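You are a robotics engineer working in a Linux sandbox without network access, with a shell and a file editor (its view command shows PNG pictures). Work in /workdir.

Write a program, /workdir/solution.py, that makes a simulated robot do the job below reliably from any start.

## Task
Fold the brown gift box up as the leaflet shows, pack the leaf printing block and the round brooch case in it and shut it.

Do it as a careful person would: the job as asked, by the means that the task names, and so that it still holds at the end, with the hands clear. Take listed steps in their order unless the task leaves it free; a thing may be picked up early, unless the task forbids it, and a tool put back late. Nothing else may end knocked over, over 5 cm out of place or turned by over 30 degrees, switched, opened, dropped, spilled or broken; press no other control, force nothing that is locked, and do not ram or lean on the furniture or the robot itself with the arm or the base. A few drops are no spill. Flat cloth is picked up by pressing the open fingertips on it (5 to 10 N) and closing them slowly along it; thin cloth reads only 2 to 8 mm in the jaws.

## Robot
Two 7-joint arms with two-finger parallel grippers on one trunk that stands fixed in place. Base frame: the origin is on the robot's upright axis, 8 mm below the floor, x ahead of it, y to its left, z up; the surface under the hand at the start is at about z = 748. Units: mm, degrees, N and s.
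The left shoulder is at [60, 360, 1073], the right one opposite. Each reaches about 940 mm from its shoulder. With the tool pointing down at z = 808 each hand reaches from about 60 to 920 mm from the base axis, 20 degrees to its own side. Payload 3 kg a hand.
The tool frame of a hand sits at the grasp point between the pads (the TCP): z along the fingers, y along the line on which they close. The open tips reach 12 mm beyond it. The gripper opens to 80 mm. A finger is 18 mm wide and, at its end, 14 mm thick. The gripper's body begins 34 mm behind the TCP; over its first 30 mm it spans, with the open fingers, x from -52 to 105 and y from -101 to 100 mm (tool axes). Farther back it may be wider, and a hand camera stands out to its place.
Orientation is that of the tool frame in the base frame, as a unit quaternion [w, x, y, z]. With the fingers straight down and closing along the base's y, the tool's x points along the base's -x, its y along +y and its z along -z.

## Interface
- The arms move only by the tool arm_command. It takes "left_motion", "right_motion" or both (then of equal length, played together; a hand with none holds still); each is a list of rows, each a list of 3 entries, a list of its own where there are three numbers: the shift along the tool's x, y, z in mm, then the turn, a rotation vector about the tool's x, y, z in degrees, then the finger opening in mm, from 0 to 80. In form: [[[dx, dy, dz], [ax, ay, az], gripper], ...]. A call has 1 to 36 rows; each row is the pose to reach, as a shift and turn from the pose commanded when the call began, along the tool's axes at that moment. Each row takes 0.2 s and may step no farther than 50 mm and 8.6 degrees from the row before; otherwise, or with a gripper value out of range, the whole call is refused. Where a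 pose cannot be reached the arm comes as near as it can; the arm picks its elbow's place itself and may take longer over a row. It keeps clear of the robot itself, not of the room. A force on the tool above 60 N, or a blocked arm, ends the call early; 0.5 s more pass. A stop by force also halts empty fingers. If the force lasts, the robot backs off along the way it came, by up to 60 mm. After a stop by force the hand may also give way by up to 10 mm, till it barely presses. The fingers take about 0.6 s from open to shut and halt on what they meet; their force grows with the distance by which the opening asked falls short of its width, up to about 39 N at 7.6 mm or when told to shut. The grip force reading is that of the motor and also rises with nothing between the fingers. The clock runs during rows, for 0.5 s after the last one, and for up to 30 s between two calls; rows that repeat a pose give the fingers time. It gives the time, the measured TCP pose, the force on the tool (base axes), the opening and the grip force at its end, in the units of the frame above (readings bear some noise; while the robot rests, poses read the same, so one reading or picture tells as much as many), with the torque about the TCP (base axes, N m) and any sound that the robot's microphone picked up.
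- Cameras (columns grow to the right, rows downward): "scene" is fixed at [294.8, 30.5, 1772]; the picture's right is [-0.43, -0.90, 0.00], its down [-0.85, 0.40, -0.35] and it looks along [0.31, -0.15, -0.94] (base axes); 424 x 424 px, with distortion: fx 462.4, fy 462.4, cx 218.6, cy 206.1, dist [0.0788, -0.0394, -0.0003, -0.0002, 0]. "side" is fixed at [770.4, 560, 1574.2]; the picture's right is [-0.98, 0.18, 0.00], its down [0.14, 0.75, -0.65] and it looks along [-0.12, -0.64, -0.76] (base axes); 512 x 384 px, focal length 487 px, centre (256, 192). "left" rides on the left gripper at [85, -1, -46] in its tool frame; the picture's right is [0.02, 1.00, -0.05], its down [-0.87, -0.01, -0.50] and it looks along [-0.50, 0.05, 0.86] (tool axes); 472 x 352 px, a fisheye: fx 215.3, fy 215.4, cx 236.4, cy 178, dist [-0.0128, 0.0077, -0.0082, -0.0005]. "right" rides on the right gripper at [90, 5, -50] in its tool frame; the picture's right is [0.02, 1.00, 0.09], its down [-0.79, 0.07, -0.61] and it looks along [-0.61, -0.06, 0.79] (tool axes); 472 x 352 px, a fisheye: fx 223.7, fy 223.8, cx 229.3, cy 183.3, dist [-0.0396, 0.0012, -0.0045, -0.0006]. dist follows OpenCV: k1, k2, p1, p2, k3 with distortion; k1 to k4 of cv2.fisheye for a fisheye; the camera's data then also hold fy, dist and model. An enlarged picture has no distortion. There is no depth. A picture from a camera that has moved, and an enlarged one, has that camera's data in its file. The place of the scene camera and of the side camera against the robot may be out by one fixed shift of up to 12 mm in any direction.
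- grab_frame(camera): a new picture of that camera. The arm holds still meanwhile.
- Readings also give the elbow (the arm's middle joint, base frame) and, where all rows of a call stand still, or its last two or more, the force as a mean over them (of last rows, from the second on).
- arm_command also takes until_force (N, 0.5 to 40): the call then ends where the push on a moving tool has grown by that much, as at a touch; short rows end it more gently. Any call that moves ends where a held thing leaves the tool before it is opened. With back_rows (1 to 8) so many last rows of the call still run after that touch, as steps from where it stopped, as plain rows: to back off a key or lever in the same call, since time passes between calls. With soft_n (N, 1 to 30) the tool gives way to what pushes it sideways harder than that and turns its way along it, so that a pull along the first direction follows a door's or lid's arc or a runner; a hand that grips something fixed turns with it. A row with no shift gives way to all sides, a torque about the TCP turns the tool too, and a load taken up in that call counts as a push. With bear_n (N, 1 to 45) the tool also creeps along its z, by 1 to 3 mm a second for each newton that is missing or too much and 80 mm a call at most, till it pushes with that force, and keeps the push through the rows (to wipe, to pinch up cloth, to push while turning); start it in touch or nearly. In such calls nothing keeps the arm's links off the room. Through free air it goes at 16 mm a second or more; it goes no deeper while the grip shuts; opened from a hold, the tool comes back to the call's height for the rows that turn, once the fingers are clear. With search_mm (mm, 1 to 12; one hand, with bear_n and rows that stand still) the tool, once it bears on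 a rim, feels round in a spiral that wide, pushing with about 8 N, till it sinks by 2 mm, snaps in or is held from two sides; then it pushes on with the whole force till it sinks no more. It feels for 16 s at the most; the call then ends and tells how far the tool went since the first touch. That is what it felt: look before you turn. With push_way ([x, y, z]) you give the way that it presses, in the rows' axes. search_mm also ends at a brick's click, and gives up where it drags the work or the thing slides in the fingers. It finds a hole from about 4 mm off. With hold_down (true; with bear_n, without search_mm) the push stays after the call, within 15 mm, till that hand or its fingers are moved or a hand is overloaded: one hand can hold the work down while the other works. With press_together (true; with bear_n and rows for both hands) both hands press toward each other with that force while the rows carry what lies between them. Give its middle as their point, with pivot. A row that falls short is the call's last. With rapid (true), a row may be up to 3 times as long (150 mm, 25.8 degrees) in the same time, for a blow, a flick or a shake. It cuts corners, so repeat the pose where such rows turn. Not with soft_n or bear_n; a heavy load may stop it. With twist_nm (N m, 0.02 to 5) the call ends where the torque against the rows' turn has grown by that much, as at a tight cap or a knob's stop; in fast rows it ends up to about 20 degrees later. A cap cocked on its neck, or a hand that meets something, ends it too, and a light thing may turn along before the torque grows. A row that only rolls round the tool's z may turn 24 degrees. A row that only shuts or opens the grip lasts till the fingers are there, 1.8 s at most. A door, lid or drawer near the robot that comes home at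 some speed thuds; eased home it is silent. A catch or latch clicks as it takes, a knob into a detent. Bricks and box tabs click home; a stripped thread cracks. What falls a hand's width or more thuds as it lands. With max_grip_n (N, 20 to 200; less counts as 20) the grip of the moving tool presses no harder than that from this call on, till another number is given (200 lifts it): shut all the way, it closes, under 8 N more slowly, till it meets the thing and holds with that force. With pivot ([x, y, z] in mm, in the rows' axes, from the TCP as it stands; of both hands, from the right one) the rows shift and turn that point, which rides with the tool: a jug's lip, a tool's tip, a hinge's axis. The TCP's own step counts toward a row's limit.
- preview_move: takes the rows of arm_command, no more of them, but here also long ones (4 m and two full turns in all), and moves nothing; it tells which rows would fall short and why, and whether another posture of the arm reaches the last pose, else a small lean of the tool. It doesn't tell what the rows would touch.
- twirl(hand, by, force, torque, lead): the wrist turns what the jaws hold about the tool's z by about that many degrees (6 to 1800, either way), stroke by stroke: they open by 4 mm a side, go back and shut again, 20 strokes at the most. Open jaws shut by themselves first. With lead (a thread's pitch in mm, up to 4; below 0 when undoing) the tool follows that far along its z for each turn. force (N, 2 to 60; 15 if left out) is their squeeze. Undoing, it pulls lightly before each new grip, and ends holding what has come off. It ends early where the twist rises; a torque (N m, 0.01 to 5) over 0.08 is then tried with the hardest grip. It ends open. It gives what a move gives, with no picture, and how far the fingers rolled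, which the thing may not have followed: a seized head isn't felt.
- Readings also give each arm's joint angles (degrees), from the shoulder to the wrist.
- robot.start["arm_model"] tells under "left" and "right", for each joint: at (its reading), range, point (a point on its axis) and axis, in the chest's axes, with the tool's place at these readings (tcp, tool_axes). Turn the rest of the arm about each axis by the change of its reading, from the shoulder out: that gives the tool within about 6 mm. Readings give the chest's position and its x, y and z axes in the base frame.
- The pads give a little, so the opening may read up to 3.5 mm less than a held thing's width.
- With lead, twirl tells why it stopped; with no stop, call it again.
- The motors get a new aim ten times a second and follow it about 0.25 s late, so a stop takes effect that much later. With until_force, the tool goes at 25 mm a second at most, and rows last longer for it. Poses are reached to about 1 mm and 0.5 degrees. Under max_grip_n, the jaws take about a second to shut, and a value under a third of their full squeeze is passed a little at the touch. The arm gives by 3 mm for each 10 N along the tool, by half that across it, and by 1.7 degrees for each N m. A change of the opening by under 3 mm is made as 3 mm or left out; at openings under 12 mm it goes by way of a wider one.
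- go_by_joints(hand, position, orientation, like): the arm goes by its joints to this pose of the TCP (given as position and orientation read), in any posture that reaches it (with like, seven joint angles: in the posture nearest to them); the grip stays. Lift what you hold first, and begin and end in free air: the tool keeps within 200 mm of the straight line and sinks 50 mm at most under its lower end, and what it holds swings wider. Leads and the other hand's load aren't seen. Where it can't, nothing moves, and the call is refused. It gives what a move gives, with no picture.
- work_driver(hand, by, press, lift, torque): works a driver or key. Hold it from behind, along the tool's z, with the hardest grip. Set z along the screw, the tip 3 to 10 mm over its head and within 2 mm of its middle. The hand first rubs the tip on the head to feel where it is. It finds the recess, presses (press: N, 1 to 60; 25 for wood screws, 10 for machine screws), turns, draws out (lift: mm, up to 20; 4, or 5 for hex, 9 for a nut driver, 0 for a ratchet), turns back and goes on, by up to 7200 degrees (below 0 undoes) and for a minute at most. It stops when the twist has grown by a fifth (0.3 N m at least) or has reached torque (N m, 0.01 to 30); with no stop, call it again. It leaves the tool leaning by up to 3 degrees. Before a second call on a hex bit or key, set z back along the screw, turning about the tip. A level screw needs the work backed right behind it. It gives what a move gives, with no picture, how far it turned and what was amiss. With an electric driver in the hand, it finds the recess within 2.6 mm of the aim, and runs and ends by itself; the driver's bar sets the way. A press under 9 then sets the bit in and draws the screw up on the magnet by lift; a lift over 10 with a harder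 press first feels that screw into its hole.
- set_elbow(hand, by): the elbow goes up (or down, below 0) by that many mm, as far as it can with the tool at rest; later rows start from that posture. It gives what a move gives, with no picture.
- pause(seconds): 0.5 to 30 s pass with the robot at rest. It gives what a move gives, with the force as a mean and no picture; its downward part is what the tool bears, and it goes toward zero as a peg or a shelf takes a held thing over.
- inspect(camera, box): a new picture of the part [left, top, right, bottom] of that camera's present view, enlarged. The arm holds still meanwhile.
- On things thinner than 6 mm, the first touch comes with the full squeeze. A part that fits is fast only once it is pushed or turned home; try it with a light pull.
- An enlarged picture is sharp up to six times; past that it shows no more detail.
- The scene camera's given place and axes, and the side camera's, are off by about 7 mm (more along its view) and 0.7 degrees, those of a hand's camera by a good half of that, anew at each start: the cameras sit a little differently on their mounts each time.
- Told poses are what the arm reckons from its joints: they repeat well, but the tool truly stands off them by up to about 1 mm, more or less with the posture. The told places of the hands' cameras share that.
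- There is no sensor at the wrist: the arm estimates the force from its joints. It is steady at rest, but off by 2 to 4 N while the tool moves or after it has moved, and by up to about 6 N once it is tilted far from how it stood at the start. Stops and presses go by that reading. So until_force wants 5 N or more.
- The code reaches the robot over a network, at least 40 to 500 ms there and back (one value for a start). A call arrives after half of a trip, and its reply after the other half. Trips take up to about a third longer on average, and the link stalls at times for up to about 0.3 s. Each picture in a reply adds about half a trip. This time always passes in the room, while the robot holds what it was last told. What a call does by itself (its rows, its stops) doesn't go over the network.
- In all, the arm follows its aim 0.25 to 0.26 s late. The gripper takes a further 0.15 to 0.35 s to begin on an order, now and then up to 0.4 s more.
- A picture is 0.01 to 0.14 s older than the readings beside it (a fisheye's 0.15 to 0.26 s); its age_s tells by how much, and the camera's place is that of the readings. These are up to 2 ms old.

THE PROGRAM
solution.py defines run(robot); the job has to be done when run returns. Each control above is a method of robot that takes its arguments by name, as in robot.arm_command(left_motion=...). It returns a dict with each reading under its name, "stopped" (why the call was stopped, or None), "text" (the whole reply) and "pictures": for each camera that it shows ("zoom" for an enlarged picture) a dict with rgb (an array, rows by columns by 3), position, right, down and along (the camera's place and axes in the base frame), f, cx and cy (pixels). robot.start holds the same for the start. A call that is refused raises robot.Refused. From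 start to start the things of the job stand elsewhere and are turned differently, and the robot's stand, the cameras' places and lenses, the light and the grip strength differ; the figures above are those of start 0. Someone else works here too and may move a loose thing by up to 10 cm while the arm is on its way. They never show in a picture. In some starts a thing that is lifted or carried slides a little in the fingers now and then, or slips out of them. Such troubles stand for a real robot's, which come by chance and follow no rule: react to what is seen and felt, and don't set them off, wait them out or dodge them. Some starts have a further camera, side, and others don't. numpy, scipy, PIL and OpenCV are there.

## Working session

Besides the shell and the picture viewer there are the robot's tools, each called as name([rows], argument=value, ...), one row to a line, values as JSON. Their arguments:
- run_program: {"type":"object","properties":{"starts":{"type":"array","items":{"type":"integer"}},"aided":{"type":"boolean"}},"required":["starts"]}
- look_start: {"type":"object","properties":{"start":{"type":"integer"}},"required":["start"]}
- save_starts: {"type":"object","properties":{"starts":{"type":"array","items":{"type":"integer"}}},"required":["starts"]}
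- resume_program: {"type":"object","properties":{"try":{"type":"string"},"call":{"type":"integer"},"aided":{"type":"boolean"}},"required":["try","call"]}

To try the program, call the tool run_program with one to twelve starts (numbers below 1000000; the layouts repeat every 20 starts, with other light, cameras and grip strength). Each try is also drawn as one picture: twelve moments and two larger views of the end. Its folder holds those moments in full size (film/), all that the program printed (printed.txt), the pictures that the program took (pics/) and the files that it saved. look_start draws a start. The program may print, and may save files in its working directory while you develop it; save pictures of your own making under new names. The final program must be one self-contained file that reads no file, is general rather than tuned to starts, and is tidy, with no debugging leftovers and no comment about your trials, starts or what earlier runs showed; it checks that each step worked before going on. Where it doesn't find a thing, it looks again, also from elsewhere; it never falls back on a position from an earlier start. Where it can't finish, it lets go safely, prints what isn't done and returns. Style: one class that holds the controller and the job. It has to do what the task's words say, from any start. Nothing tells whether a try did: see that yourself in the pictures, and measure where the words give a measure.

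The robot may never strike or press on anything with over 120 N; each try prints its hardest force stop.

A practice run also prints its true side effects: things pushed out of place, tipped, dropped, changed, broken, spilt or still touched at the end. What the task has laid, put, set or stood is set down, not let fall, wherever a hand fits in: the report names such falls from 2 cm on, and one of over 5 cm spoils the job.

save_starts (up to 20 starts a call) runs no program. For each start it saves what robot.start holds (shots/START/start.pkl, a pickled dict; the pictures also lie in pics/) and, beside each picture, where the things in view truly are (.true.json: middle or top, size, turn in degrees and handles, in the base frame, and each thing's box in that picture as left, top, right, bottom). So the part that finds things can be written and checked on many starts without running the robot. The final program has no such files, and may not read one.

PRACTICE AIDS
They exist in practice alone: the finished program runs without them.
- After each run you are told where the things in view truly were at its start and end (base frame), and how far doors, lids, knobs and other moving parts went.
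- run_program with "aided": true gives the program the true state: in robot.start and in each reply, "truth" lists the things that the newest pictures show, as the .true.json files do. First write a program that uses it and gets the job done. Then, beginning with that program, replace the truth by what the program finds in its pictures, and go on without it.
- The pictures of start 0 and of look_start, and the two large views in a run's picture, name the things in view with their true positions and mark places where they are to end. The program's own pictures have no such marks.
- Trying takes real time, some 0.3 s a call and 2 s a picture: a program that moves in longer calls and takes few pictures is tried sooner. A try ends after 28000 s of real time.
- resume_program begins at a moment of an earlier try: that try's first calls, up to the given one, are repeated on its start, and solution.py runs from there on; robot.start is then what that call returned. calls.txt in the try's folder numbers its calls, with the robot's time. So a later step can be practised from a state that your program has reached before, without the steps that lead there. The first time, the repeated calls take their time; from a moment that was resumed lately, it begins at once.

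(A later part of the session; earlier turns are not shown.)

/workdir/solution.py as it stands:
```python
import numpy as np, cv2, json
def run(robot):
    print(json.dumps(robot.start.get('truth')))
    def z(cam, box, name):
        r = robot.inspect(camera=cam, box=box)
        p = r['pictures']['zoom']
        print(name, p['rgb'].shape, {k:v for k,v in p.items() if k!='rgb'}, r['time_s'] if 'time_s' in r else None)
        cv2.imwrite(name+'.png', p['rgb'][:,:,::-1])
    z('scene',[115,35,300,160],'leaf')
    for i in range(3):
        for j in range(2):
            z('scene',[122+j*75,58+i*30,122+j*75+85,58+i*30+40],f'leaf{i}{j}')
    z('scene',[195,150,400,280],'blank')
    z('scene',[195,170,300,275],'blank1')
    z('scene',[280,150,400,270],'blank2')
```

run_program(starts=[8], aided=true)

```text
start 8: the program ran to its end; ended at 3 s after 10 calls; force stops 0; side effects: none; picture: runs/003_start8/film.png
truly, at the start (base frame, mm): brown gift box middle [405.0, -181.0, 740.0], turned -169.0 degrees; leaf printing block middle [391.0, 210.0, 759.0], turned -49.0 degrees; brown gift box inside top [405.0, -182.0, 741.0], turned -169.0 degrees; round brooch case middle [373.0, 318.0, 758.0], turned 110.0 degrees; brown gift box left side middle [504.0, -161.0, 740.0], turned to -0.0 degrees (shut 90.0, open 0.0); brown gift box left back ear middle [524.0, -265.0, 740.0], turned to 0.0 degrees (shut 90.0, open 0.0); brown gift box back wall middle [425.0, -285.0, 740.0], turned to -0.0 degrees (shut 90.0, open 0.0); brown gift box left front ear middle [484.0, -56.0, 740.0], turned to -0.0 degrees (shut 90.0, open 0.0); gift box leaflet middle [709.0, -18.0, 871.0], turned -93.0 degrees; brown gift box front wall middle [385.0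, -76.0, 740.0], turned to -0.0 degrees (shut 90.0, open 0.0); brown gift box left lid wing middle [534.0, -370.0, 740.0], turned to 0.0 degrees (shut 90.0, open 0.0); goods board middle [383.0, 273.0, 744.0], turned -178.0 degrees; brown gift box wall top middle [380.0, -49.0, 740.0], turned to -0.0 degrees (shut 90.0, open 0.0); brown gift box lid middle [445.0, -384.0, 740.0], turned to 0.0 degrees (shut 90.0, open 0.0); brown gift box right side middle [306.0, -200.0, 740.0], turned to -0.0 degrees (shut 90.0, open 0.0); brown gift box right back ear middle [326.0, -304.0, 740.0], turned to 0.0 degrees (shut 90.0, open 0.0)
truly, at the end (base frame, mm): brown gift box middle [405.0, -181.0, 740.0], turned -169.0 degrees; leaf printing block middle [391.0, 210.0, 759.0], turned -49.0 degrees; brown gift box inside top [405.0, -182.0, 741.0], turned -169.0 degrees; round brooch case middle [373.0, 318.0, 758.0], turned 110.0 degrees; brown gift box left side middle [504.0, -161.0, 740.0], turned to -0.0 degrees (shut 90.0, open 0.0); brown gift box left back ear middle [524.0, -265.0, 740.0], turned to 0.0 degrees (shut 90.0, open 0.0); brown gift box back wall middle [425.0, -285.0, 740.0], turned to -0.0 degrees (shut 90.0, open 0.0); brown gift box left front ear middle [484.0, -56.0, 740.0], turned to -0.0 degrees (shut 90.0, open 0.0); gift box leaflet middle [709.0, -18.0, 871.0], turned -93.0 degrees; brown gift box front wall middle [385.0, -76.0, 740.0], turned to -0.0 degrees (shut 90.0, open 0.0); brown gift box left lid wing middle [534.0, -370.0, 740.0], turned to 0.0 degrees (shut 90.0, open 0.0); goods board middle [383.0, 273.0, 744.0], turned -178.0 degrees; brown gift box wall top middle [380.0, -49.0, 740.0], turned to -0.0 degrees (shut 90.0,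 open 0.0); brown gift box lid middle [445.0, -384.0, 740.0], turned to 0.0 degrees (shut 90.0, open 0.0); brown gift box right side middle [306.0, -200.0, 740.0], turned to -0.0 degrees (shut 90.0, open 0.0); brown gift box right back ear middle [326.0, -304.0, 740.0], turned to 0.0 degrees (shut 90.0, open 0.0)
truly, parts that move: brown gift box left side turns from 90 (shut) to 0 (open) degrees: -0 at the start, -0 to -0 on the way, -0 at the end; brown gift box left back ear turns from 90 (shut) to 0 (open) degrees: 0 at the start, 0 to 0 on the way, 0 at the end; brown gift box back wall turns from 90 (shut) to 0 (open) degrees: -0 at the start, -0 to -0 on the way, -0 at the end; brown gift box left front ear turns from 90 (shut) to 0 (open) degrees: -0 at the start, -0 to -0 on the way, -0 at the end; brown gift box front wall turns from 90 (shut) to 0 (open) degrees: -0 at the start, -0 to -0 on the way, -0 at the end; brown gift box left lid wing turns from 90 (shut) to 0 (open) degrees: 0 at the start, 0 to 0 on the way, 0 at the end; brown gift box wall top turns from 90 (shut) to 0 (open) degrees: -0 at the start, -0 to -0 on the way, -0 at the end; brown gift box lid turns from 90 (shut) to 0 (open) degrees: 0 at the start, 0 to 0 on the way, 0 at the end
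.    ]), 'down': array([-0.9414,  0.0571, -0.3324]), 'along': array([ 0.3317, -0.0201, -0.9432]), 'f': 938.1, 'cx': 215.3, 'cy': 482.2, 'age_s': 0.037} None
leaf00 (424, 424, 3) {'position': array([  51.2,    7.1, 1800.8]), 'right': array([-0.0605, -0.9982,  0.    ]), 'down': array([-0.9414,  0.0571, -0.3324]), 'along': array([ 0.3317, -0.0201, -0.9432]), 'f': 2047.5, 'cx': 433.7, 'cy': 899.7, 'age_s': 0.023} None
leaf01 (424, 424, 3) {'position': array([  51.2,    7.1, 1800.8]), 'right': array([-0.0605, -0.9982,  0.    ]), 'down': array([-0.9414,  0.0571, -0.3324]), 'along': array([ 0.3317, -0.0201, -0.9432]), 'f': 2047.5, 'cx': 59.4, 'cy': 899.7, 'age_s': 0.041} None
leaf10 (424, 424, 3) {'position': array([  51.2,    7.1, 1800.8]), 'right': array([-0.0605, -0.9982,  0.    ]), 'down': array([-0.9414,  0.0571, -0.3324]), 'along': array([ 0.3317, -0.0201, -0.9432]), 'f': 2043.6, 'cx': 433.7, 'cy': 750.4, 'age_s': 0.037} None
leaf11 (424, 424, 3) {'position': array([  51.2,    7.1, 1800.8]), 'right': array([-0.0605, -0.9982,  0.    ]), 'down': array([-0.9414,  0.0571, -0.3324]), 'along': array([ 0.3317, -0.0201, -0.9432]), 'f': 2043.6, 'cx': 59.3, 'cy': 750.4, 'age_s': 0.039} None
leaf20 (424, 424, 3) {'position': array([  51.2,    7.1, 1800.8]), 'right': array([-0.0605, -0.9982,  0.    ]), 'down': array([-0.9414,  0.0571, -0.3324]), 'along': array([ 0.3317, -0.0201, -0.9432]), 'f': 2039.7, 'cx': 433.2, 'cy': 601.0, 'age_s': 0.024} None
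leaf21 (424, 424, 3) {'position': array([  51.2,    7.1, 1800.8]), 'right': array([-0.0605, -0.9982,  0.    ]), 'down': array([-0.9414,  0.0571, -0.3324]), 'along': array([ 0.3317, -0.0201, -0.9432]), 'f': 2041.6, 'cx': 59.2, 'cy': 601.4, 'age_s': 0.043} None
blank (424, 424, 3) {'position': array([  51.2,    7.1, 1800.8]), 'right': array([-0.0605, -0.9982,  0.    ]), 'down': array([-0.9414,  0.0571, -0.3324]), 'along': array([ 0.3317, -0.0201, -0.9432]), 'f': 853.1, 'cx': 29.0, 'cy': 214.4, 'age_s': 0.048} None
blank1 (424, 424, 3) {'position': array([  51.2,    7.1, 1800.8]), 'right': array([-0.0605, -0.9982,  0.    ]), 'down': array([-0.9414,  0.0571, -0.3324]), 'along': array([ 0.3317, -0.0201, -0.9432]), 'f': 1652.0, 'cx': 56.1, 'cy': 186.4, 'age_s': 0.044} None
blank2 (424, 424, 3) {'position': array([  51.2,    7.1, 1800.8]), 'right': array([-0.0605, -0.9982,  0.    ]), 'down': array([-0.9414,  0.0571, -0.3324]), 'along': array([ 0.3317, -0.0201, -0.9432]), 'f': 1448.6, 'cx': -249.2, 'cy': 233.8, 'age_s': 0.029} None
```

```bash
cd /workdir; ls -R runs/003_start8 | head -80; cat runs/003_start8/calls.txt; cd runs/003_start8; python3 -c "
import cv2,numpy as np
a=np.vstack([np.hstack([cv2.imread(f'leaf{i}{j}.png') for j in range(2)]) for i in (0,2)])
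cv2.imwrite('/workdir/v/leaf.png',cv2.resize(a,None,fx=2,fy=2,interpolation=cv2.INTER_CUBIC))
a=np.hstack([cv2.imread(f'blank{j}.png') for j in (1,2)])
cv2.imwrite('/workdir/v/blank.png',cv2.resize(a,None,fx=2,fy=2,interpolation=cv2.INTER_CUBIC))
"
```

```text
runs/003_start8:
blank.png
blank1.png
blank2.png
calls.txt
film
film.png
leaf.png
leaf00.png
leaf01.png
leaf10.png
leaf11.png
leaf20.png
leaf21.png
pics
printed.txt
solution.py

runs/003_start8/film:
00_0s.png
01_0s.png
02_0s.png
03_0s.png
04_0s.png
05_0s.png
06_3s.png
07_3s.png
08_3s.png
09_3s.png
10_3s.png
11_3s.png

runs/003_start8/pics:
000_left.json
000_left.png
000_right.json
000_right.png
000_scene.json
000_scene.png
000_side.json
000_side.png
001_zoom.json
001_zoom.png
002_zoom.json
002_zoom.png
003_zoom.json
003_zoom.png
004_zoom.json
004_zoom.png
005_zoom.json
005_zoom.png
006_zoom.json
006_zoom.png
007_zoom.json
007_zoom.png
008_zoom.json
008_zoom.png
009_zoom.json
009_zoom.png
010_zoom.json
010_zoom.png
1 0.1 s inspect
2 0.5 s inspect
3 0.8 s inspect
4 1.1 s inspect
5 1.5 s inspect
6 1.8 s inspect
7 2.1 s inspect
8 2.5 s inspect
9 2.8 s inspect
10 3.1 s inspect
```

View /workdir/v/leaf.png

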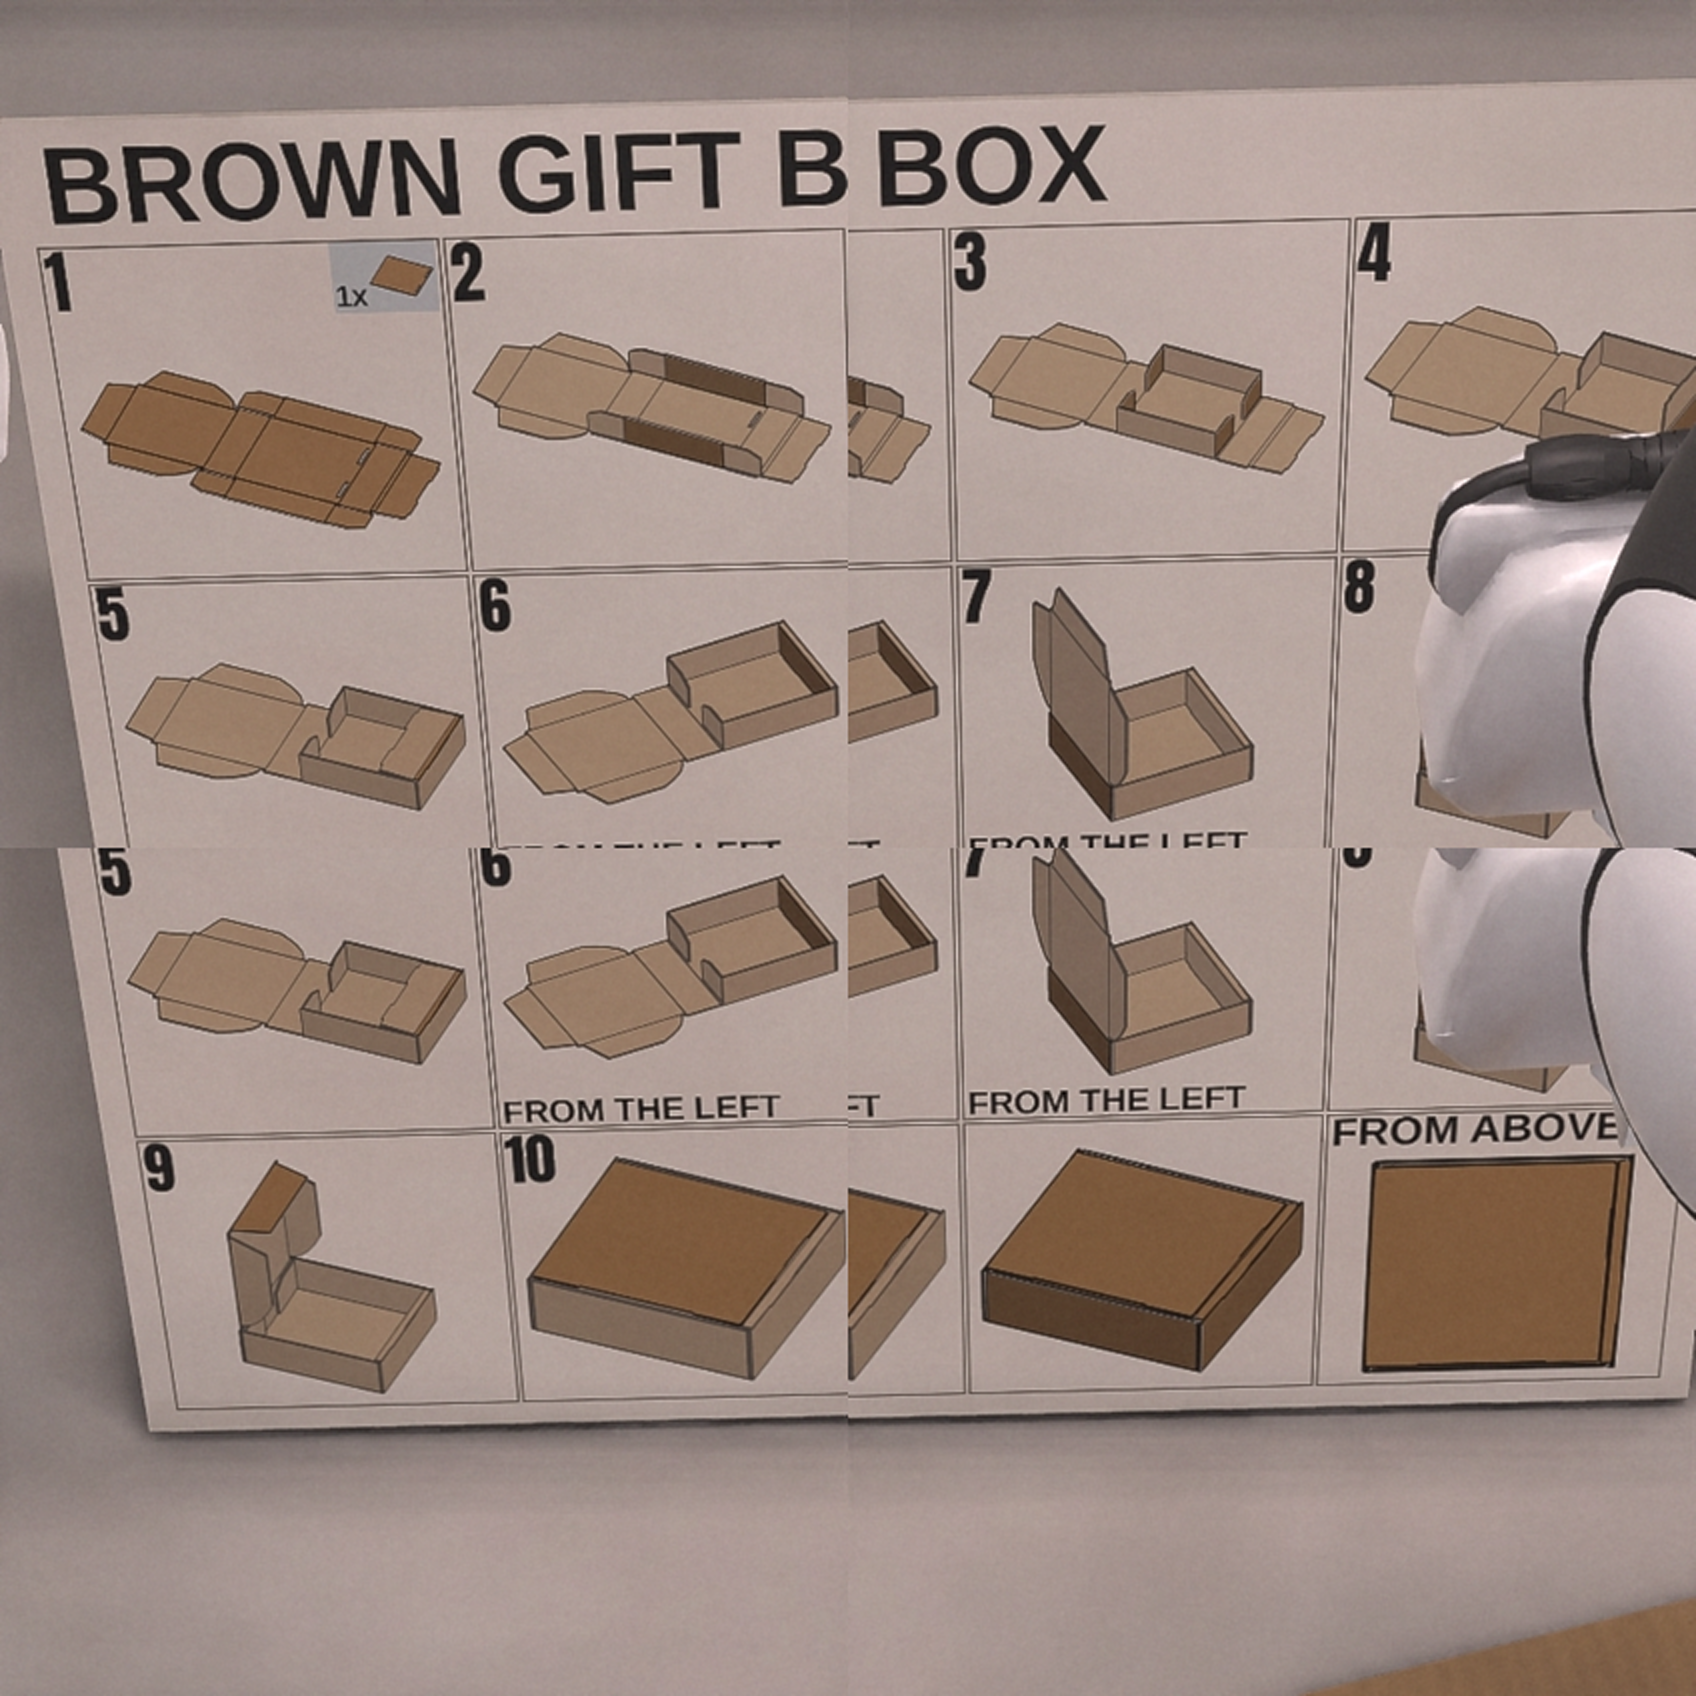

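View /workdir/v/blank.png

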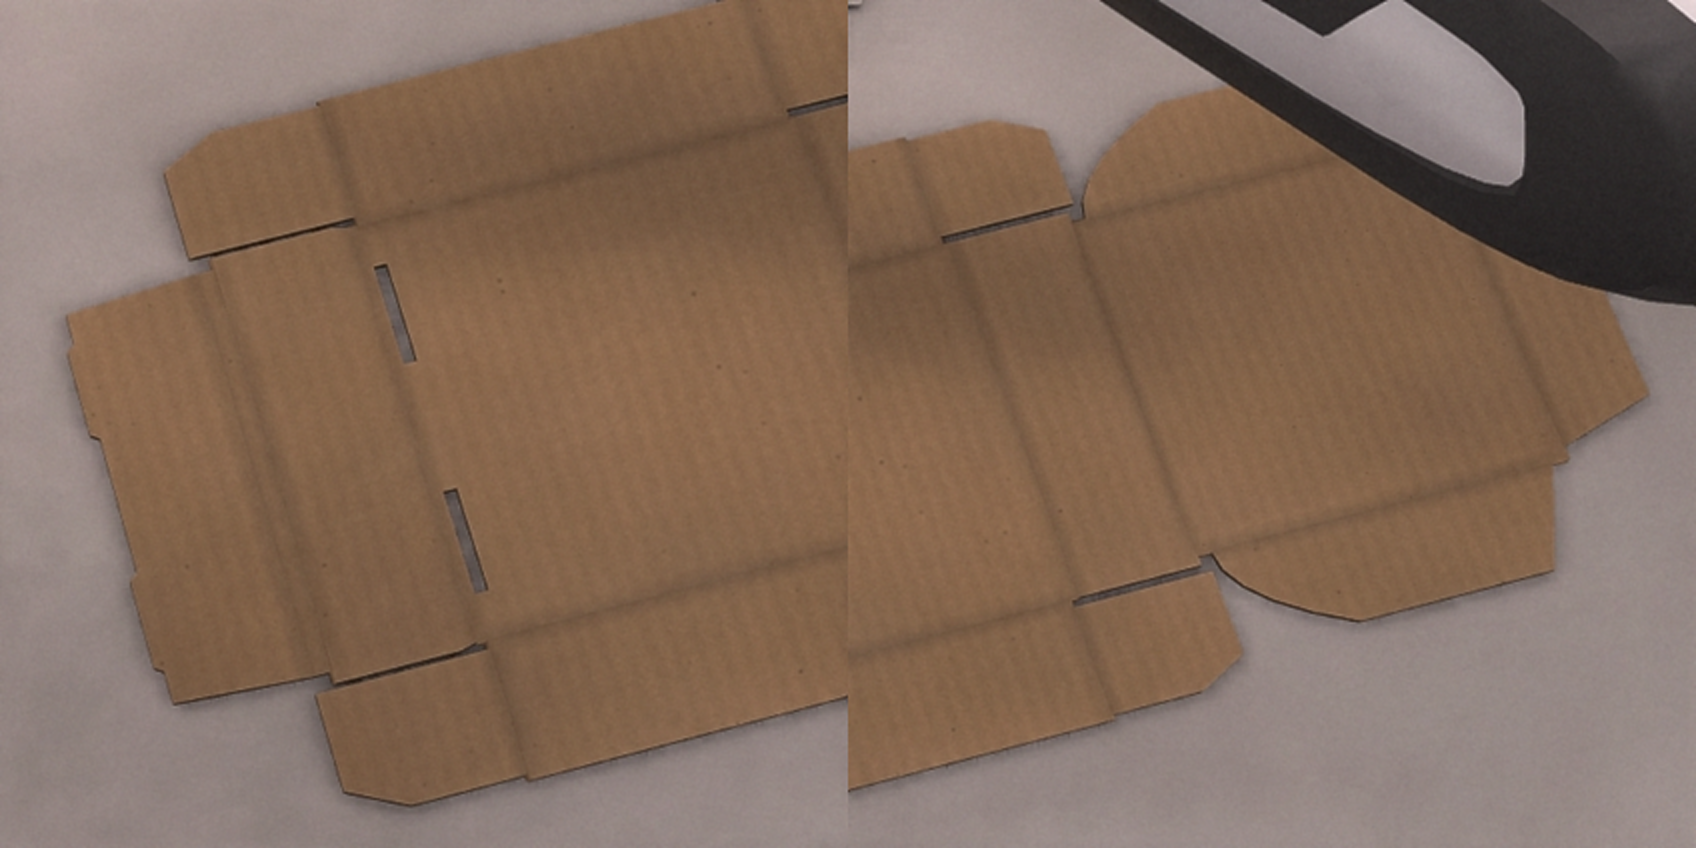

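```bash
cd /workdir; python3 -c "
import json,numpy as np,collections,glob
acc=collections.defaultdict(list)
for s in range(20):
    T={}
    for f in glob.glob(f'shots/{s}/pics/*.true.json'):
        for th in json.load(open(f))['things']: T[th['name']]=th
    b=T['brown gift box']; c=np.array(b['centre'])
    a=np.radians(b['yaw']-180)
    if 'brown gift box lid' in T and 'brown gift box inner wall' in T:
        d=np.array(T['brown gift box inner wall']['centre'])-np.array(T['brown gift box lid']['centre']); a=np.arctan2(d[1],d[0])-np.pi/2
    R=np.array([[np.cos(a),-np.sin(a),0],[np.sin(a),np.cos(a),0],[0,0,1]])
    for n,th in T.items():
        if n.startswith('brown'):
            for k in ('centre','pivot','top'):
                if k in th: acc[n,k].append(R.T@(np.array(th[k])-c))
            if 'handles' in th: acc[n,'h'].append(R.T@(np.array(th['handles'][0])-c))
    o=[]
    for n in ('gift box leaflet','goods board'):
        if n in T: o.append((n[-7:],np.round(R.T@(np.array(T[n]['centre'])-c)).tolist(), round(T[n]['yaw']-np.degrees(a))))
    print(s,c,round(np.degrees(a)),b['foot_top_z'],o,[n for n in T if not n.startswith('brown') and n not in ('gift box leaflet','goods board','leaf printing block','round brooch case')])
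for k in sorted(acc): print(k,len(acc[k]),np.mean(acc[k],0).round(1),np.std(acc[k],0).round(1))
"
```

```text
0 [540. -99. 749.] -15 [748.0, 751.0] [('s board', [0.0, 293.0, 5.0], -107)] []
1 [ 411. -136.  740.] -347 [738.0, 741.0] [('leaflet', [370.0, -153.0, 131.0], 280), ('s board', [152.0, 285.0, 5.0], 192)] []
2 [464. -36. 741.] 12 [740.0, 743.0] [('leaflet', [289.0, -72.0, 131.0], -91), ('s board', [48.0, 276.0, 5.0], -110)] []
3 [ 390. -199.  732.] -356 [731.0, 734.0] [('s board', [212.0, 285.0, 5.0], 202)] []
4 [ 436. -230.  736.] -352 [734.0, 737.0] [('leaflet', [338.0, -19.0, 131.0], 254), ('s board', [56.0, 435.0, 5.0], 201)] []
5 [ 494. -148.  742.] -56 [741.0, 744.0] [('leaflet', [191.0, 257.0, 131.0], -34), ('s board', [-216.0, 272.0, 4.0], -92)] []
6 [ 711. -271.  732.] -40 [730.0, 733.0] [('s board', [-297.0, 328.0, 4.0], -105)] []
7 [ 420. -101.  745.] -324 [744.0, 747.0] [('leaflet', [344.0, -258.0, 131.0], 246), ('s board', [240.0, 147.0, 5.0], 463)] []
8 [ 405. -181.  740.] -349 [738.0, 741.0] [('leaflet', [330.0, 102.0, 131.0], 256), ('s board', [65.0, 450.0, 4.0], 171)] []
9 [523. -12. 748.] 14 [746.0, 749.0] [('s board', [81.0, 283.0, 4.0], -115)] []
10 [ 642. -195.  736.] 5 [734.0, 737.0] [('s board', [27.0, 362.0, 4.0], 79)] []
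11 [ 377. -214.  747.] 4 [745.0, 748.0] [('leaflet', [446.0, 25.0, 131.0], -114), ('s board', [34.0, 333.0, 4.0], -92)] []
12 [ 622. -227.  742.] -48 [741.0, 744.0] [('s board', [-312.0, 271.0, 4.0], -23)] []
13 [ 371. -324.  733.] -359 [731.0, 734.0] [('leaflet', [343.0, 63.0, 131.0], 249), ('s board', [6.0, 391.0, 4.0], 522)] []
14 [ 566. -186.  743.] -16 [742.0, 745.0] [('s board', [-61.0, 326.0, 5.0], 10)] []
15 [494.  13. 746.] 46 [745.0, 748.0] [('s board', [227.0, 114.0, 5.0], -16)] []
16 [ 397. -202.  751.] -18 [749.0, 752.0] [('leaflet', [313.0, 49.0, 131.0], -71)] []
17 [448. -99. 750.] -325 [748.0, 751.0] [('s board', [156.0, 246.0, 5.0], 346)] []
18 [ 593. -156.  733.] -358 [731.0, 734.0] [('s board', [155.0, 351.0, 4.0], 437)] []
19 [ 553. -100.  751.] -18 [750.0, 753.0] [('s board', [-141.0, 318.0, 4.0], 132)] []
('brown gift box', 'centre') 20 [0. 0. 0.] [0. 0. 0.]
('brown gift box back wall', 'centre') 20 [  -0.2 -106.2    0. ] [0.6 0.4 0. ]
('brown gift box back wall', 'pivot') 20 [ -0.1 -81.6   0. ] [0.6 0.4 0. ]
('brown gift box front wall', 'centre') 17 [ -0.  106.2   0. ] [0.5 0.4 0. ]
('brown gift box front wall', 'pivot') 17 [ 0.  81.4  0. ] [0.5 0.4 0. ]
('brown gift box inner wall', 'centre') 11 [  0.  161.8   0. ] [0.4 0.4 0. ]
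('brown gift box inner wall', 'h') 11 [-1.000e-01  1.778e+02  0.000e+00] [0.7 0.3 0. ]
('brown gift box inner wall', 'pivot') 11 [1.000e-01 1.374e+02 0.000e+00] [0.6 0.4 0. ]
('brown gift box inside', 'top') 20 [-0.1 -1.5  1.4] [0.3 0.5 0.5]
('brown gift box left back ear', 'centre') 18 [ 100.7 -105.9    0. ] [0.6 0.4 0. ]
('brown gift box left back ear', 'h') 18 [  91.1 -126.7    0. ] [0.7 0.5 0. ]
('brown gift box left back ear', 'pivot') 18 [101.6 -78.2   0. ] [0.6 0.6 0. ]
('brown gift box left front ear', 'centre') 15 [101.2 107.5   0. ] [0.7 0.5 0. ]
('brown gift box left front ear', 'h') 15 [ 91.3 130.2   0. ] [0.7 0.4 0. ]
('brown gift box left front ear', 'pivot') 15 [101.6  78.3   0. ] [0.4 0.6 0. ]
('brown gift box left lid wing', 'centre') 16 [  90.7 -210.4    0. ] [1.  0.5 0. ]
('brown gift box left lid wing', 'h') 16 [ 104.9 -221.7    0. ] [1.  0.6 0. ]
('brown gift box left lid wing', 'pivot') 16 [  71.7 -207.4    0. ] [1.  0.5 0. ]
('brown gift box left side', 'centre') 20 [101.1  -0.    0. ] [0.2 0.5 0. ]
('brown gift box left side', 'pivot') 20 [76.4 -0.1  0. ] [0.5 0.5 0. ]
('brown gift box lid', 'centre') 18 [  -0.3 -207.2    0. ] [0.9 0.3 0. ]
('brown gift box lid', 'pivot') 18 [  -0.3 -130.5    0. ] [0.6 0.4 0. ]
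('brown gift box lid flap', 'centre') 10 [  -0.5 -303.7    0. ] [1.2 0.3 0. ]
('brown gift box lid flap', 'h') 10 [  -0.5 -316.8    0. ] [1.4 0.3 0. ]
('brown gift box lid flap', 'pivot') 10 [  -0.5 -283.7    0. ] [1.3 0.4 0. ]
('brown gift box right back ear', 'centre') 19 [-101.1 -105.7    0. ] [0.7 0.6 0. ]
('brown gift box right back ear', 'h') 19 [ -96.9 -126.6    0. ] [0.7 0.6 0. ]
('brown gift box right back ear', 'pivot') 19 [-101.8  -78.1    0. ] [0.5 0.6 0. ]
('brown gift box right front ear', 'centre') 7 [-100.8  107.7    0. ] [0.4 0.6 0. ]
('brown gift box right front ear', 'h') 7 [-96.5 130.3   0. ] [0.3 0.5 0. ]
('brown gift box right front ear', 'pivot') 7 [-101.6   78.3    0. ] [0.3 0.4 0. ]
('brown gift box right lid wing', 'centre') 13 [ -91.2 -210.3    0. ] [1.  0.5 0. ]
('brown gift box right lid wing', 'h') 13 [-105.3 -221.4    0. ] [0.9 0.5 0. ]
('brown gift box right lid wing', 'pivot') 13 [ -72.4 -207.3    0. ] [1.  0.5 0. ]
('brown gift box right side', 'centre') 17 [-1.013e+02  1.000e-01  0.000e+00] [0.4 0.6 0. ]
('brown gift box right side', 'pivot') 17 [-76.6   0.1   0. ] [0.4 0.6 0. ]
('brown gift box wall top', 'centre') 11 [-1.000e-01  1.343e+02  0.000e+00] [0.8 0.3 0. ]
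('brown gift box wall top', 'pivot') 11 [-1.000e-01  1.305e+02  0.000e+00] [0.6 0.3 0. ]
```

View /workdir/runs/003_start8/film.png

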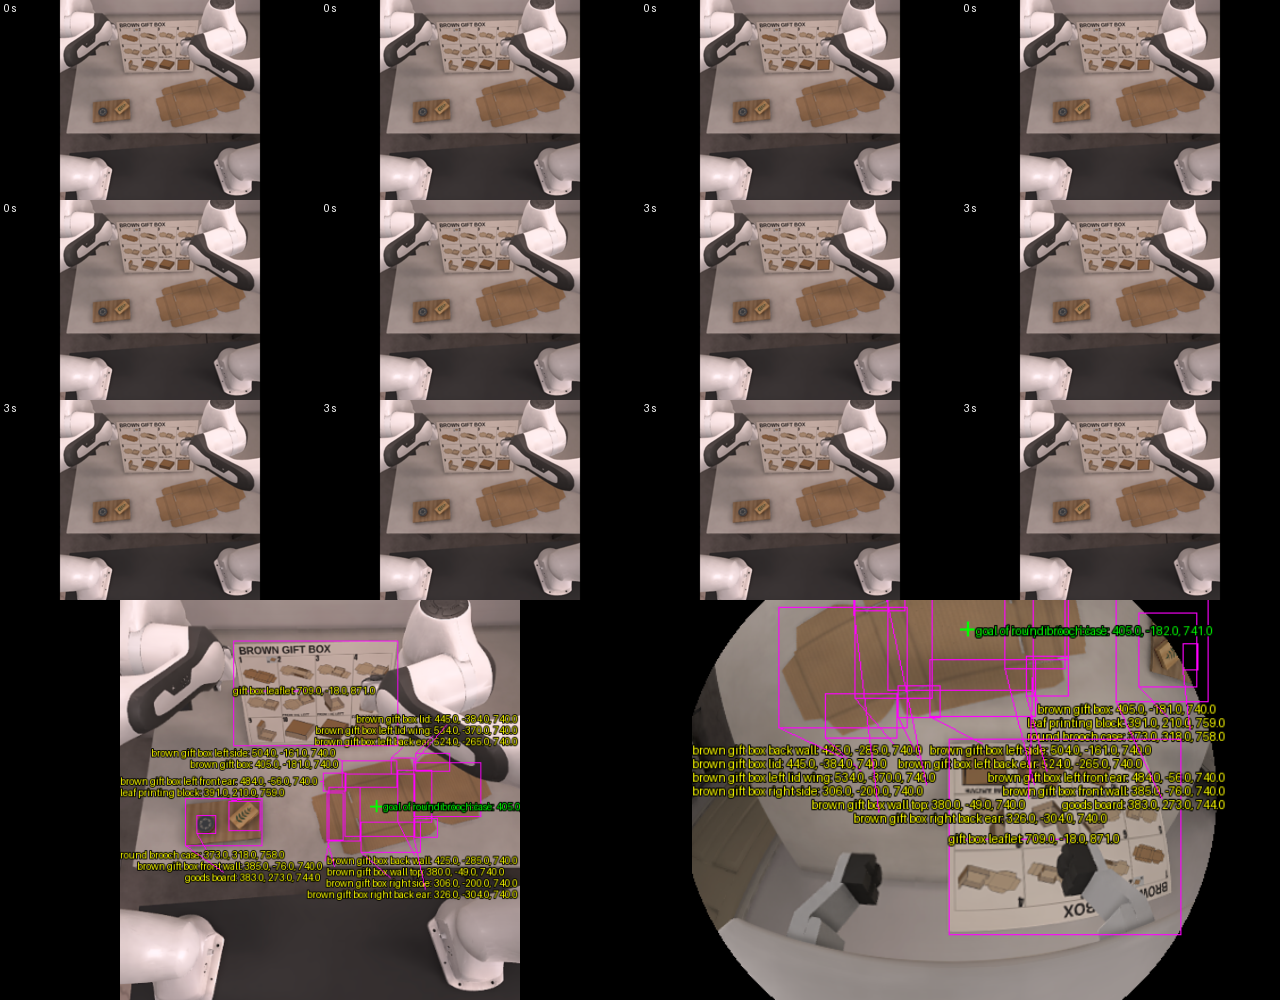

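```bash
cd /workdir; mkdir -p dev
cat > dev/lib.py <<'EOF'
import numpy as np, cv2, json, pickle, time
from scipy.spatial.transform import Rotation as Rot
np.set_printoptions(precision=1, suppress=True, linewidth=200)
A=lambda *a: np.array(a,float)
def rot(axis,deg):
    axis=np.asarray(axis,float); return Rot.from_rotvec(axis/np.linalg.norm(axis)*np.radians(deg)).as_matrix()
X,Y,Z=np.eye(3)
DOWN=np.diag([-1.,1,-1])
def q2R(q): return Rot.from_quat([q[1],q[2],q[3],q[0]]).as_matrix()
def ang(Ra,Rb): return np.degrees(Rot.from_matrix(Ra.T@Rb).magnitude())
HANDS=('left','right')
class Ctl:
    def __init__(s,robot):
        s.robot=robot; s.r=robot.start; s.T={}; s.n=0
        s.p={};s.R={};s.g={}
        for h in HANDS:
            s.sync(h); s.g[h]=float(np.clip(s.r[h+'_width'],0,80))
            if s.r[h+'_finger_force']>5 or s.g[h]<1: s.g[h]=0.
        s.note(s.r)
    def note(s,r):
        if 'left_position' in r: s.r=r
        for t in r.get('truth') or []: s.T[t['name'].replace('brown gift box ','')]=t
        s.fresh=[t['name'].replace('brown gift box ','') for t in r.get('truth') or []]
        return r
    def sync(s,h):
        s.p[h]=np.array(s.r[h+'_position'],float); s.R[h]=q2R(s.r[h+'_orientation'])
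    def pos(s,h): return np.array(s.r[h+'_position'],float)
    def F(s,h): return np.array(s.r[h+'_wrist_force'],float)
    def send(s,paths,**kw):
        n=max(len(v) for v in paths.values())
        for i in range(0,n,36):
            a={}
            for h,P in paths.items():
                P=(P+[P[-1]]*(n-len(P)))[i:i+36]
                a[h+'_motion']=[[ (s.R[h].T@(p-s.p[h])).round(3).tolist(), np.degrees(Rot.from_matrix(s.R[h].T@R).as_rotvec()).round(3).tolist(), float(g)] for p,R,g in P]
                s.p[h],s.R[h],s.g[h]=P[-1]
            r=s.note(s.robot.arm_command(**a,**kw)); s.n+=1
            bad=False
            for h in paths:
                if r['stopped'] or np.linalg.norm(s.pos(h)-s.p[h])>12 or ang(q2R(r[h+'_orientation']),s.R[h])>5:
                    if not kw: print('!!',s.n,h,r['stopped'],s.pos(h)-s.p[h],ang(q2R(r[h+'_orientation']),s.R[h]), s.extra())
                    s.sync(h); bad=True
            if s.extra(): print('  >>',s.n,s.extra())
            if bad: break
        return r
    def extra(s):
        return ' | '.join(l for l in s.r['text'].split('\n') if not l.startswith(('left_','right_','chest','time_s')))
    def interp(s,h,keys,v=30,w=6):
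        p,R,g=s.p[h],s.R[h],s.g[h]; out=[]
        for k in keys:
            p1=p if k[0] is None else np.asarray(k[0],float); R1=R if len(k)<2 or k[1] is None else k[1]; g1=g if len(k)<3 or k[2] is None else k[2]
            rv=Rot.from_matrix(R.T@R1).as_rotvec()
            n=max(1,int(np.ceil(max(np.linalg.norm(p1-p)/v,np.degrees(np.linalg.norm(rv))/w))))
            for i in range(1,n+1): out.append((p+(p1-p)*i/n,R@Rot.from_rotvec(rv*i/n).as_matrix(),g1))
            p,R,g=p1,R1,g1
        return out
    def go(s,h,p=None,R=None,g=None,v=30,w=6,**kw): return s.send({h:s.interp(h,[(p,R,g)],v,w)},**kw)
    def path(s,h,keys,v=30,w=6,**kw): return s.send({h:s.interp(h,keys,v,w)},**kw)
    def pic(s,cam,name=None,box=None):
        r=s.robot.grab_frame(camera=cam) if box is None else s.robot.inspect(camera=cam,box=[int(b) for b in box])
        s.note(r); s.n+=1
        p=r['pictures'][cam if box is None else 'zoom']
        if name: cv2.imwrite(name+'.png',p['rgb'][:,:,::-1])
        return p
    def zoom(s,cam,pt,rad,name):
        c=CAMS[cam]; d=np.asarray(pt)-c['position']; z=d@c['along']
        u=c['cx']+c['f']*(d@c['right'])/z; v=c['cy']+c['f']*(d@c['down'])/z; r=rad*c['f']/z
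        H,W=c['rgb'].shape[:2]
        return s.pic(cam,name,[max(0,u-r*W/H),max(0,v-r),min(W,u+r*W/H),min(H,v+r)])
    def angles(s):
        b=s.T['brown gift box']
        return f"box {b['centre']} {b['yaw']} t{b['tilt']} "+' '.join(f"{k.replace('left ','L').replace('right ','R')}={s.T[k]['now']:.0f}" for k in sorted(s.fresh) if 'now' in s.T[k])
    def st(s,h,tag=''):
        print(s.n,tag,h,'t',s.r['time_s'],'pos',s.pos(h),'err',s.pos(h)-s.p[h],'F',s.F(h),'w',s.r[h+'_width'],s.r[h+'_finger_force'])
CAMS={}
EOF
cat > dev/e1.py <<'EOF'
def run(robot):
    c=Ctl(robot); CAMS.update(robot.start['pictures'])
    t0=time.time()
    r=c.go('left',A(520,100,900),DOWN,0)
    print(r['text']); print(r.keys(), list(r['pictures']), time.time()-t0, c.fresh)
    # right camera looks at left fingers
    R=rot(X,60)@rot(Z,90)@DOWN
    r=c.go('right',A(520,-60,930),R,80)
    print(r['text'])
    c.pic('right','a0'); c.pic('right','a1',[140,100,330,260])
    c.go('left',None,rot(Z,90)@DOWN,0)
    c.pic('right','b0'); c.pic('right','b1',[140,100,330,260])
    c.go('left',None,None,40)
    c.pic('right','c1',[140,100,330,260])
    print(c.r['text'], time.time()-t0)
    import os; print(os.getcwd())
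EOF
cat dev/lib.py dev/e1.py > solution.py
```

```text
(no output)
```

run_program(starts=[0], aided=true)

```text
start 0: the program ran to its end; ended at 13 s after 9 calls; force stops 0; side effects: none; picture: runs/004_start0/film.png
truly, at the start (base frame, mm): brown gift box middle [540.0, -99.0, 749.0], turned 165.0 degrees; leaf printing block middle [658.0, 158.0, 769.0], turned -32.0 degrees; brown gift box inside top [540.0, -100.0, 751.0], turned 165.0 degrees; round brooch case middle [561.0, 231.0, 768.0], turned 146.0 degrees; brown gift box left lid wing middle [572.0, -326.0, 749.0], turned to 0.0 degrees (shut 90.0, open 0.0); brown gift box left back ear middle [609.0, -228.0, 749.0], turned to 0.0 degrees (shut 90.0, open 0.0); brown gift box lid middle [485.0, -298.0, 749.0], turned to 0.0 degrees (shut 90.0, open 0.0); brown gift box back wall middle [512.0, -201.0, 749.0], turned to -0.0 degrees (shut 90.0, open 0.0); brown gift box lid flap middle [459.0, -391.0, 749.0], turned to 0.0 degrees (shut 90.0, open 0.0); brown gift box left side middle [638.0, -126.0, 749.0], turned to -0.0 degrees (shut 90.0, open 0.0); goods board middle [618.0, 183.0, 754.0], turned -122.0 degrees; brown gift box right lid wing middle [396.0, -277.0, 749.0], turned to 0.0 degrees (shut 90.0, open 0.0); brown gift box right back ear middle [415.0, -174.0, 749.0], turned to 0.0 degrees (shut 90.0, open 0.0); brown gift box left front ear middle [666.0, -22.0, 749.0], turned to -0.0 degrees (shut 90.0, open 0.0); brown gift box right side middle [443.0, -72.0, 749.0], turned to -0.0 degrees (shut 90.0, open 0.0); brown gift box inner wall middle [583.0, 57.0, 749.0], turned to 0.0 degrees (shut 90.0, open 0.0)
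truly, at the end (base frame, mm): brown gift box middle [540.0, -99.0, 749.0], turned 165.0 degrees; leaf printing block middle [658.0, 158.0, 769.0], turned -32.0 degrees; brown gift box inside top [540.0, -100.0, 751.0], turned 165.0 degrees; round brooch case middle [561.0, 231.0, 768.0], turned 146.0 degrees; brown gift box inner wall middle [583.0, 57.0, 749.0], turned to 0.0 degrees (shut 90.0, open 0.0); brown gift box right front ear middle [471.0, 32.0, 749.0], turned to -0.0 degrees (shut 90.0, open 0.0); brown gift box wall top middle [576.0, 31.0, 749.0], turned to -0.0 degrees (shut 90.0, open 0.0); brown gift box front wall middle [568.0, 4.0, 749.0], turned to -0.0 degrees (shut 90.0, open 0.0); goods board middle [618.0, 183.0, 754.0], turned -122.0 degrees; brown gift box right side middle [443.0, -72.0, 749.0], turned to -0.0 degrees (shut 90.0, open 0.0); brown gift box left side middle [638.0, -126.0, 749.0], turned to -0.0 degrees (shut 90.0, open 0.0); brown gift box back wall middle [512.0, -201.0, 749.0], turned to -0.0 degrees (shut 90.0, open 0.0); brown gift box left front ear middle [666.0, -22.0, 749.0], turned to -0.0 degrees (shut 90.0, open 0.0); brown gift box right back ear middle [415.0, -174.0, 749.0], turned to 0.0 degrees (shut 90.0, open 0.0); brown gift box left back ear middle [609.0, -228.0, 749.0], turned to 0.0 degrees (shut 90.0, open 0.0); brown gift box lid middle [485.0, -298.0, 749.0], turned to 0.0 degrees (shut 90.0, open 0.0)
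truly, parts that move: brown gift box left lid wing turns from 90 (shut) to 0 (open) degrees: 0 at the start, 0 to 0 on the way, 0 at the end; brown gift box left back ear turns from 90 (shut) to 0 (open) degrees: 0 at the start, 0 to 0 on the way, 0 at the end; brown gift box lid turns from 90 (shut) to 0 (open) degrees: 0 at the start, 0 to 0 on the way, 0 at the end; brown gift box back wall turns from 90 (shut) to 0 (open) degrees: -0 at the start, -0 to -0 on the way, -0 at the end; brown gift box lid flap turns from 90 (shut) to 0 (open) degrees: 0 at the start, 0 to 0 on the way, 0 at the end; brown gift box left side turns from 90 (shut) to 0 (open) degrees: -0 at the start, -0 to -0 on the way, -0 at the end; brown gift box right lid wing turns from 90 (shut) to 0 (open) degrees: 0 at the start, 0 to 0 on the way, 0 at the end; brown gift box right back ear turns from 90 (shut) to 0 (open) degrees: 0 at the start, 0 to 0 on the way, 0 at the end
st_torque', 'left_width', 'left_finger_force', 'left_joint angles', 'left_elbow', 'right_position', 'right_orientation', 'right_wrist_force', 'right_wrist_torque', 'right_width', 'right_finger_force', 'right_joint angles', 'right_elbow', "left joints allow a turn about the tool's z of", 'chest position', 'chest axes', 'truth', 'pictures']) [] 1.1158053874969482 ['brown gift box', 'leaf printing block', 'inside', 'round brooch case', 'inner wall', 'right front ear', 'wall top', 'front wall', 'goods board', 'right side', 'left front ear', 'left lid wing', 'left back ear', 'lid', 'back wall', 'left side']
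  >> 2 right joints allow a turn about the tool's z of: [250.0, -60.0]
time_s: 6.7
left_position: [520.2, 99.6, 899.9]
left_orientation: [0.0, -0.001, 1.0, -0.001]
left_wrist_force: [-0.7, 0.7, 0.5]
left_wrist_torque: [0.01, -0.12, -0.22]
left_width: 0.0
left_finger_force: 30.3
left_joint angles: [14.2, 12.2, 15.1, 131.5, -5.1, 36.8, 33.2]
left_elbow: [195.1, 304.0, 1365.1]
right_position: [519.8, -59.2, 930.9]
right_orientation: [0.356, -0.611, 0.612, 0.354]
right_wrist_force: [-0.9, -1.0, -2.0]
right_wrist_torque: [0.54, -0.33, -0.41]
right_width: 80.0
right_finger_force: 0.0
right_joint angles: [5.4, 12.8, 16.1, 133.7, 86.8, 51.1, -139.9]
right_elbow: [204.9, -323.0, 1363.8]
right joints allow a turn about the tool's z of: [250.0, -60.0]
chest position: [-0.2, -0.1, 1073.1]
chest axes: [[1.0, 0.0, 0.0], [0.0, 1.0, 0.0], [0.0, 0.0, 1.0]]
  >> 5 left joints allow a turn about the tool's z of: [360.0, 0.0]
  >> 8 left joints allow a turn about the tool's z of: [360.0, 0.0]
time_s: 12.9
left_position: [520.4, 99.6, 900.1]
left_orientation: [0.001, -0.706, 0.708, -0.002]
left_wrist_force: [0.3, -0.6, 0.2]
left_mean force: [0.23, -0.61, 0.15]
left_wrist_torque: [0.06, -0.01, 0.03]
left_width: 40.0
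left_finger_force: 0.2
left_joint angles: [32.5, 11.7, -3.0, 131.6, 0.9, 36.5, 118.7]
left_elbow: [184.0, 286.0, 1366.2]
right_position: [519.9, -59.7, 930.8]
right_orientation: [0.355, -0.611, 0.613, 0.354]
right_wrist_force: [-2.0, -0.5, -2.2]
right_mean force: [-1.96, -0.55, -2.19]
right_wrist_torque: [0.56, -0.24, -0.47]
right_width: 80.0
right_finger_force: 0.1
right_joint angles: [5.4, 12.8, 16.1, 133.7, 86.8, 51.1, -139.8]
right_elbow: [204.9, -323.0, 1363.8]
left joints allow a turn about the tool's z of: [360.0, 0.0]
chest position: [-0.2, -0.1, 1073.1]
chest axes: [[1.0, 0.0, 0.0], [0.0, 1.0, 0.0], [0.0, 0.0, 1.0]] 8.781558752059937
/workdir/runs/004_start0
```

```bash
cd /workdir; cat > dev/mont.py <<'EOF'
#!/usr/bin/env python3
# mont.py run cols names...  -> v/m.png
import sys,cv2,numpy as np,glob,os
run=sys.argv[1]
d=sorted(glob.glob('/workdir/runs/*'),key=lambda p:int(os.path.basename(p).split('_')[0]))[-1] if run=='last' else glob.glob(f'/workdir/runs/{int(run):03d}_*')[0]
cols=int(sys.argv[2]); fs=[]
for n in sys.argv[3:]:
    fs+=sorted(f for f in glob.glob(f'{d}/{n}.png') if not f.endswith('film.png'))
W=int(os.environ.get('W',min(1536//cols,760)))
ims=[]
for f in fs:
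    im=cv2.imread(f); im=cv2.resize(im,(W,int(W*im.shape[0]/im.shape[1])),interpolation=cv2.INTER_CUBIC if W>im.shape[1] else cv2.INTER_AREA)
    cv2.putText(im,os.path.basename(f)[:-4],(3,14),0,0.5,(0,255,255),1); ims.append(im)
rows=[]
for i in range(0,len(ims),cols):
    r=ims[i:i+cols]; H=max(x.shape[0] for x in r)
    r=[np.pad(x,((0,H-x.shape[0]),(0,0),(0,0))) for x in r]+[np.zeros((H,W,3),np.uint8)]*(cols-len(r))
    rows.append(np.hstack(r))
cv2.imwrite('/workdir/v/m.png',np.vstack(rows)); print(d,len(fs))
EOF
chmod +x dev/mont.py; dev/mont.py last 3 'a*' 'b*' 'c*'
```

```text
/workdir/runs/004_start0 5
```

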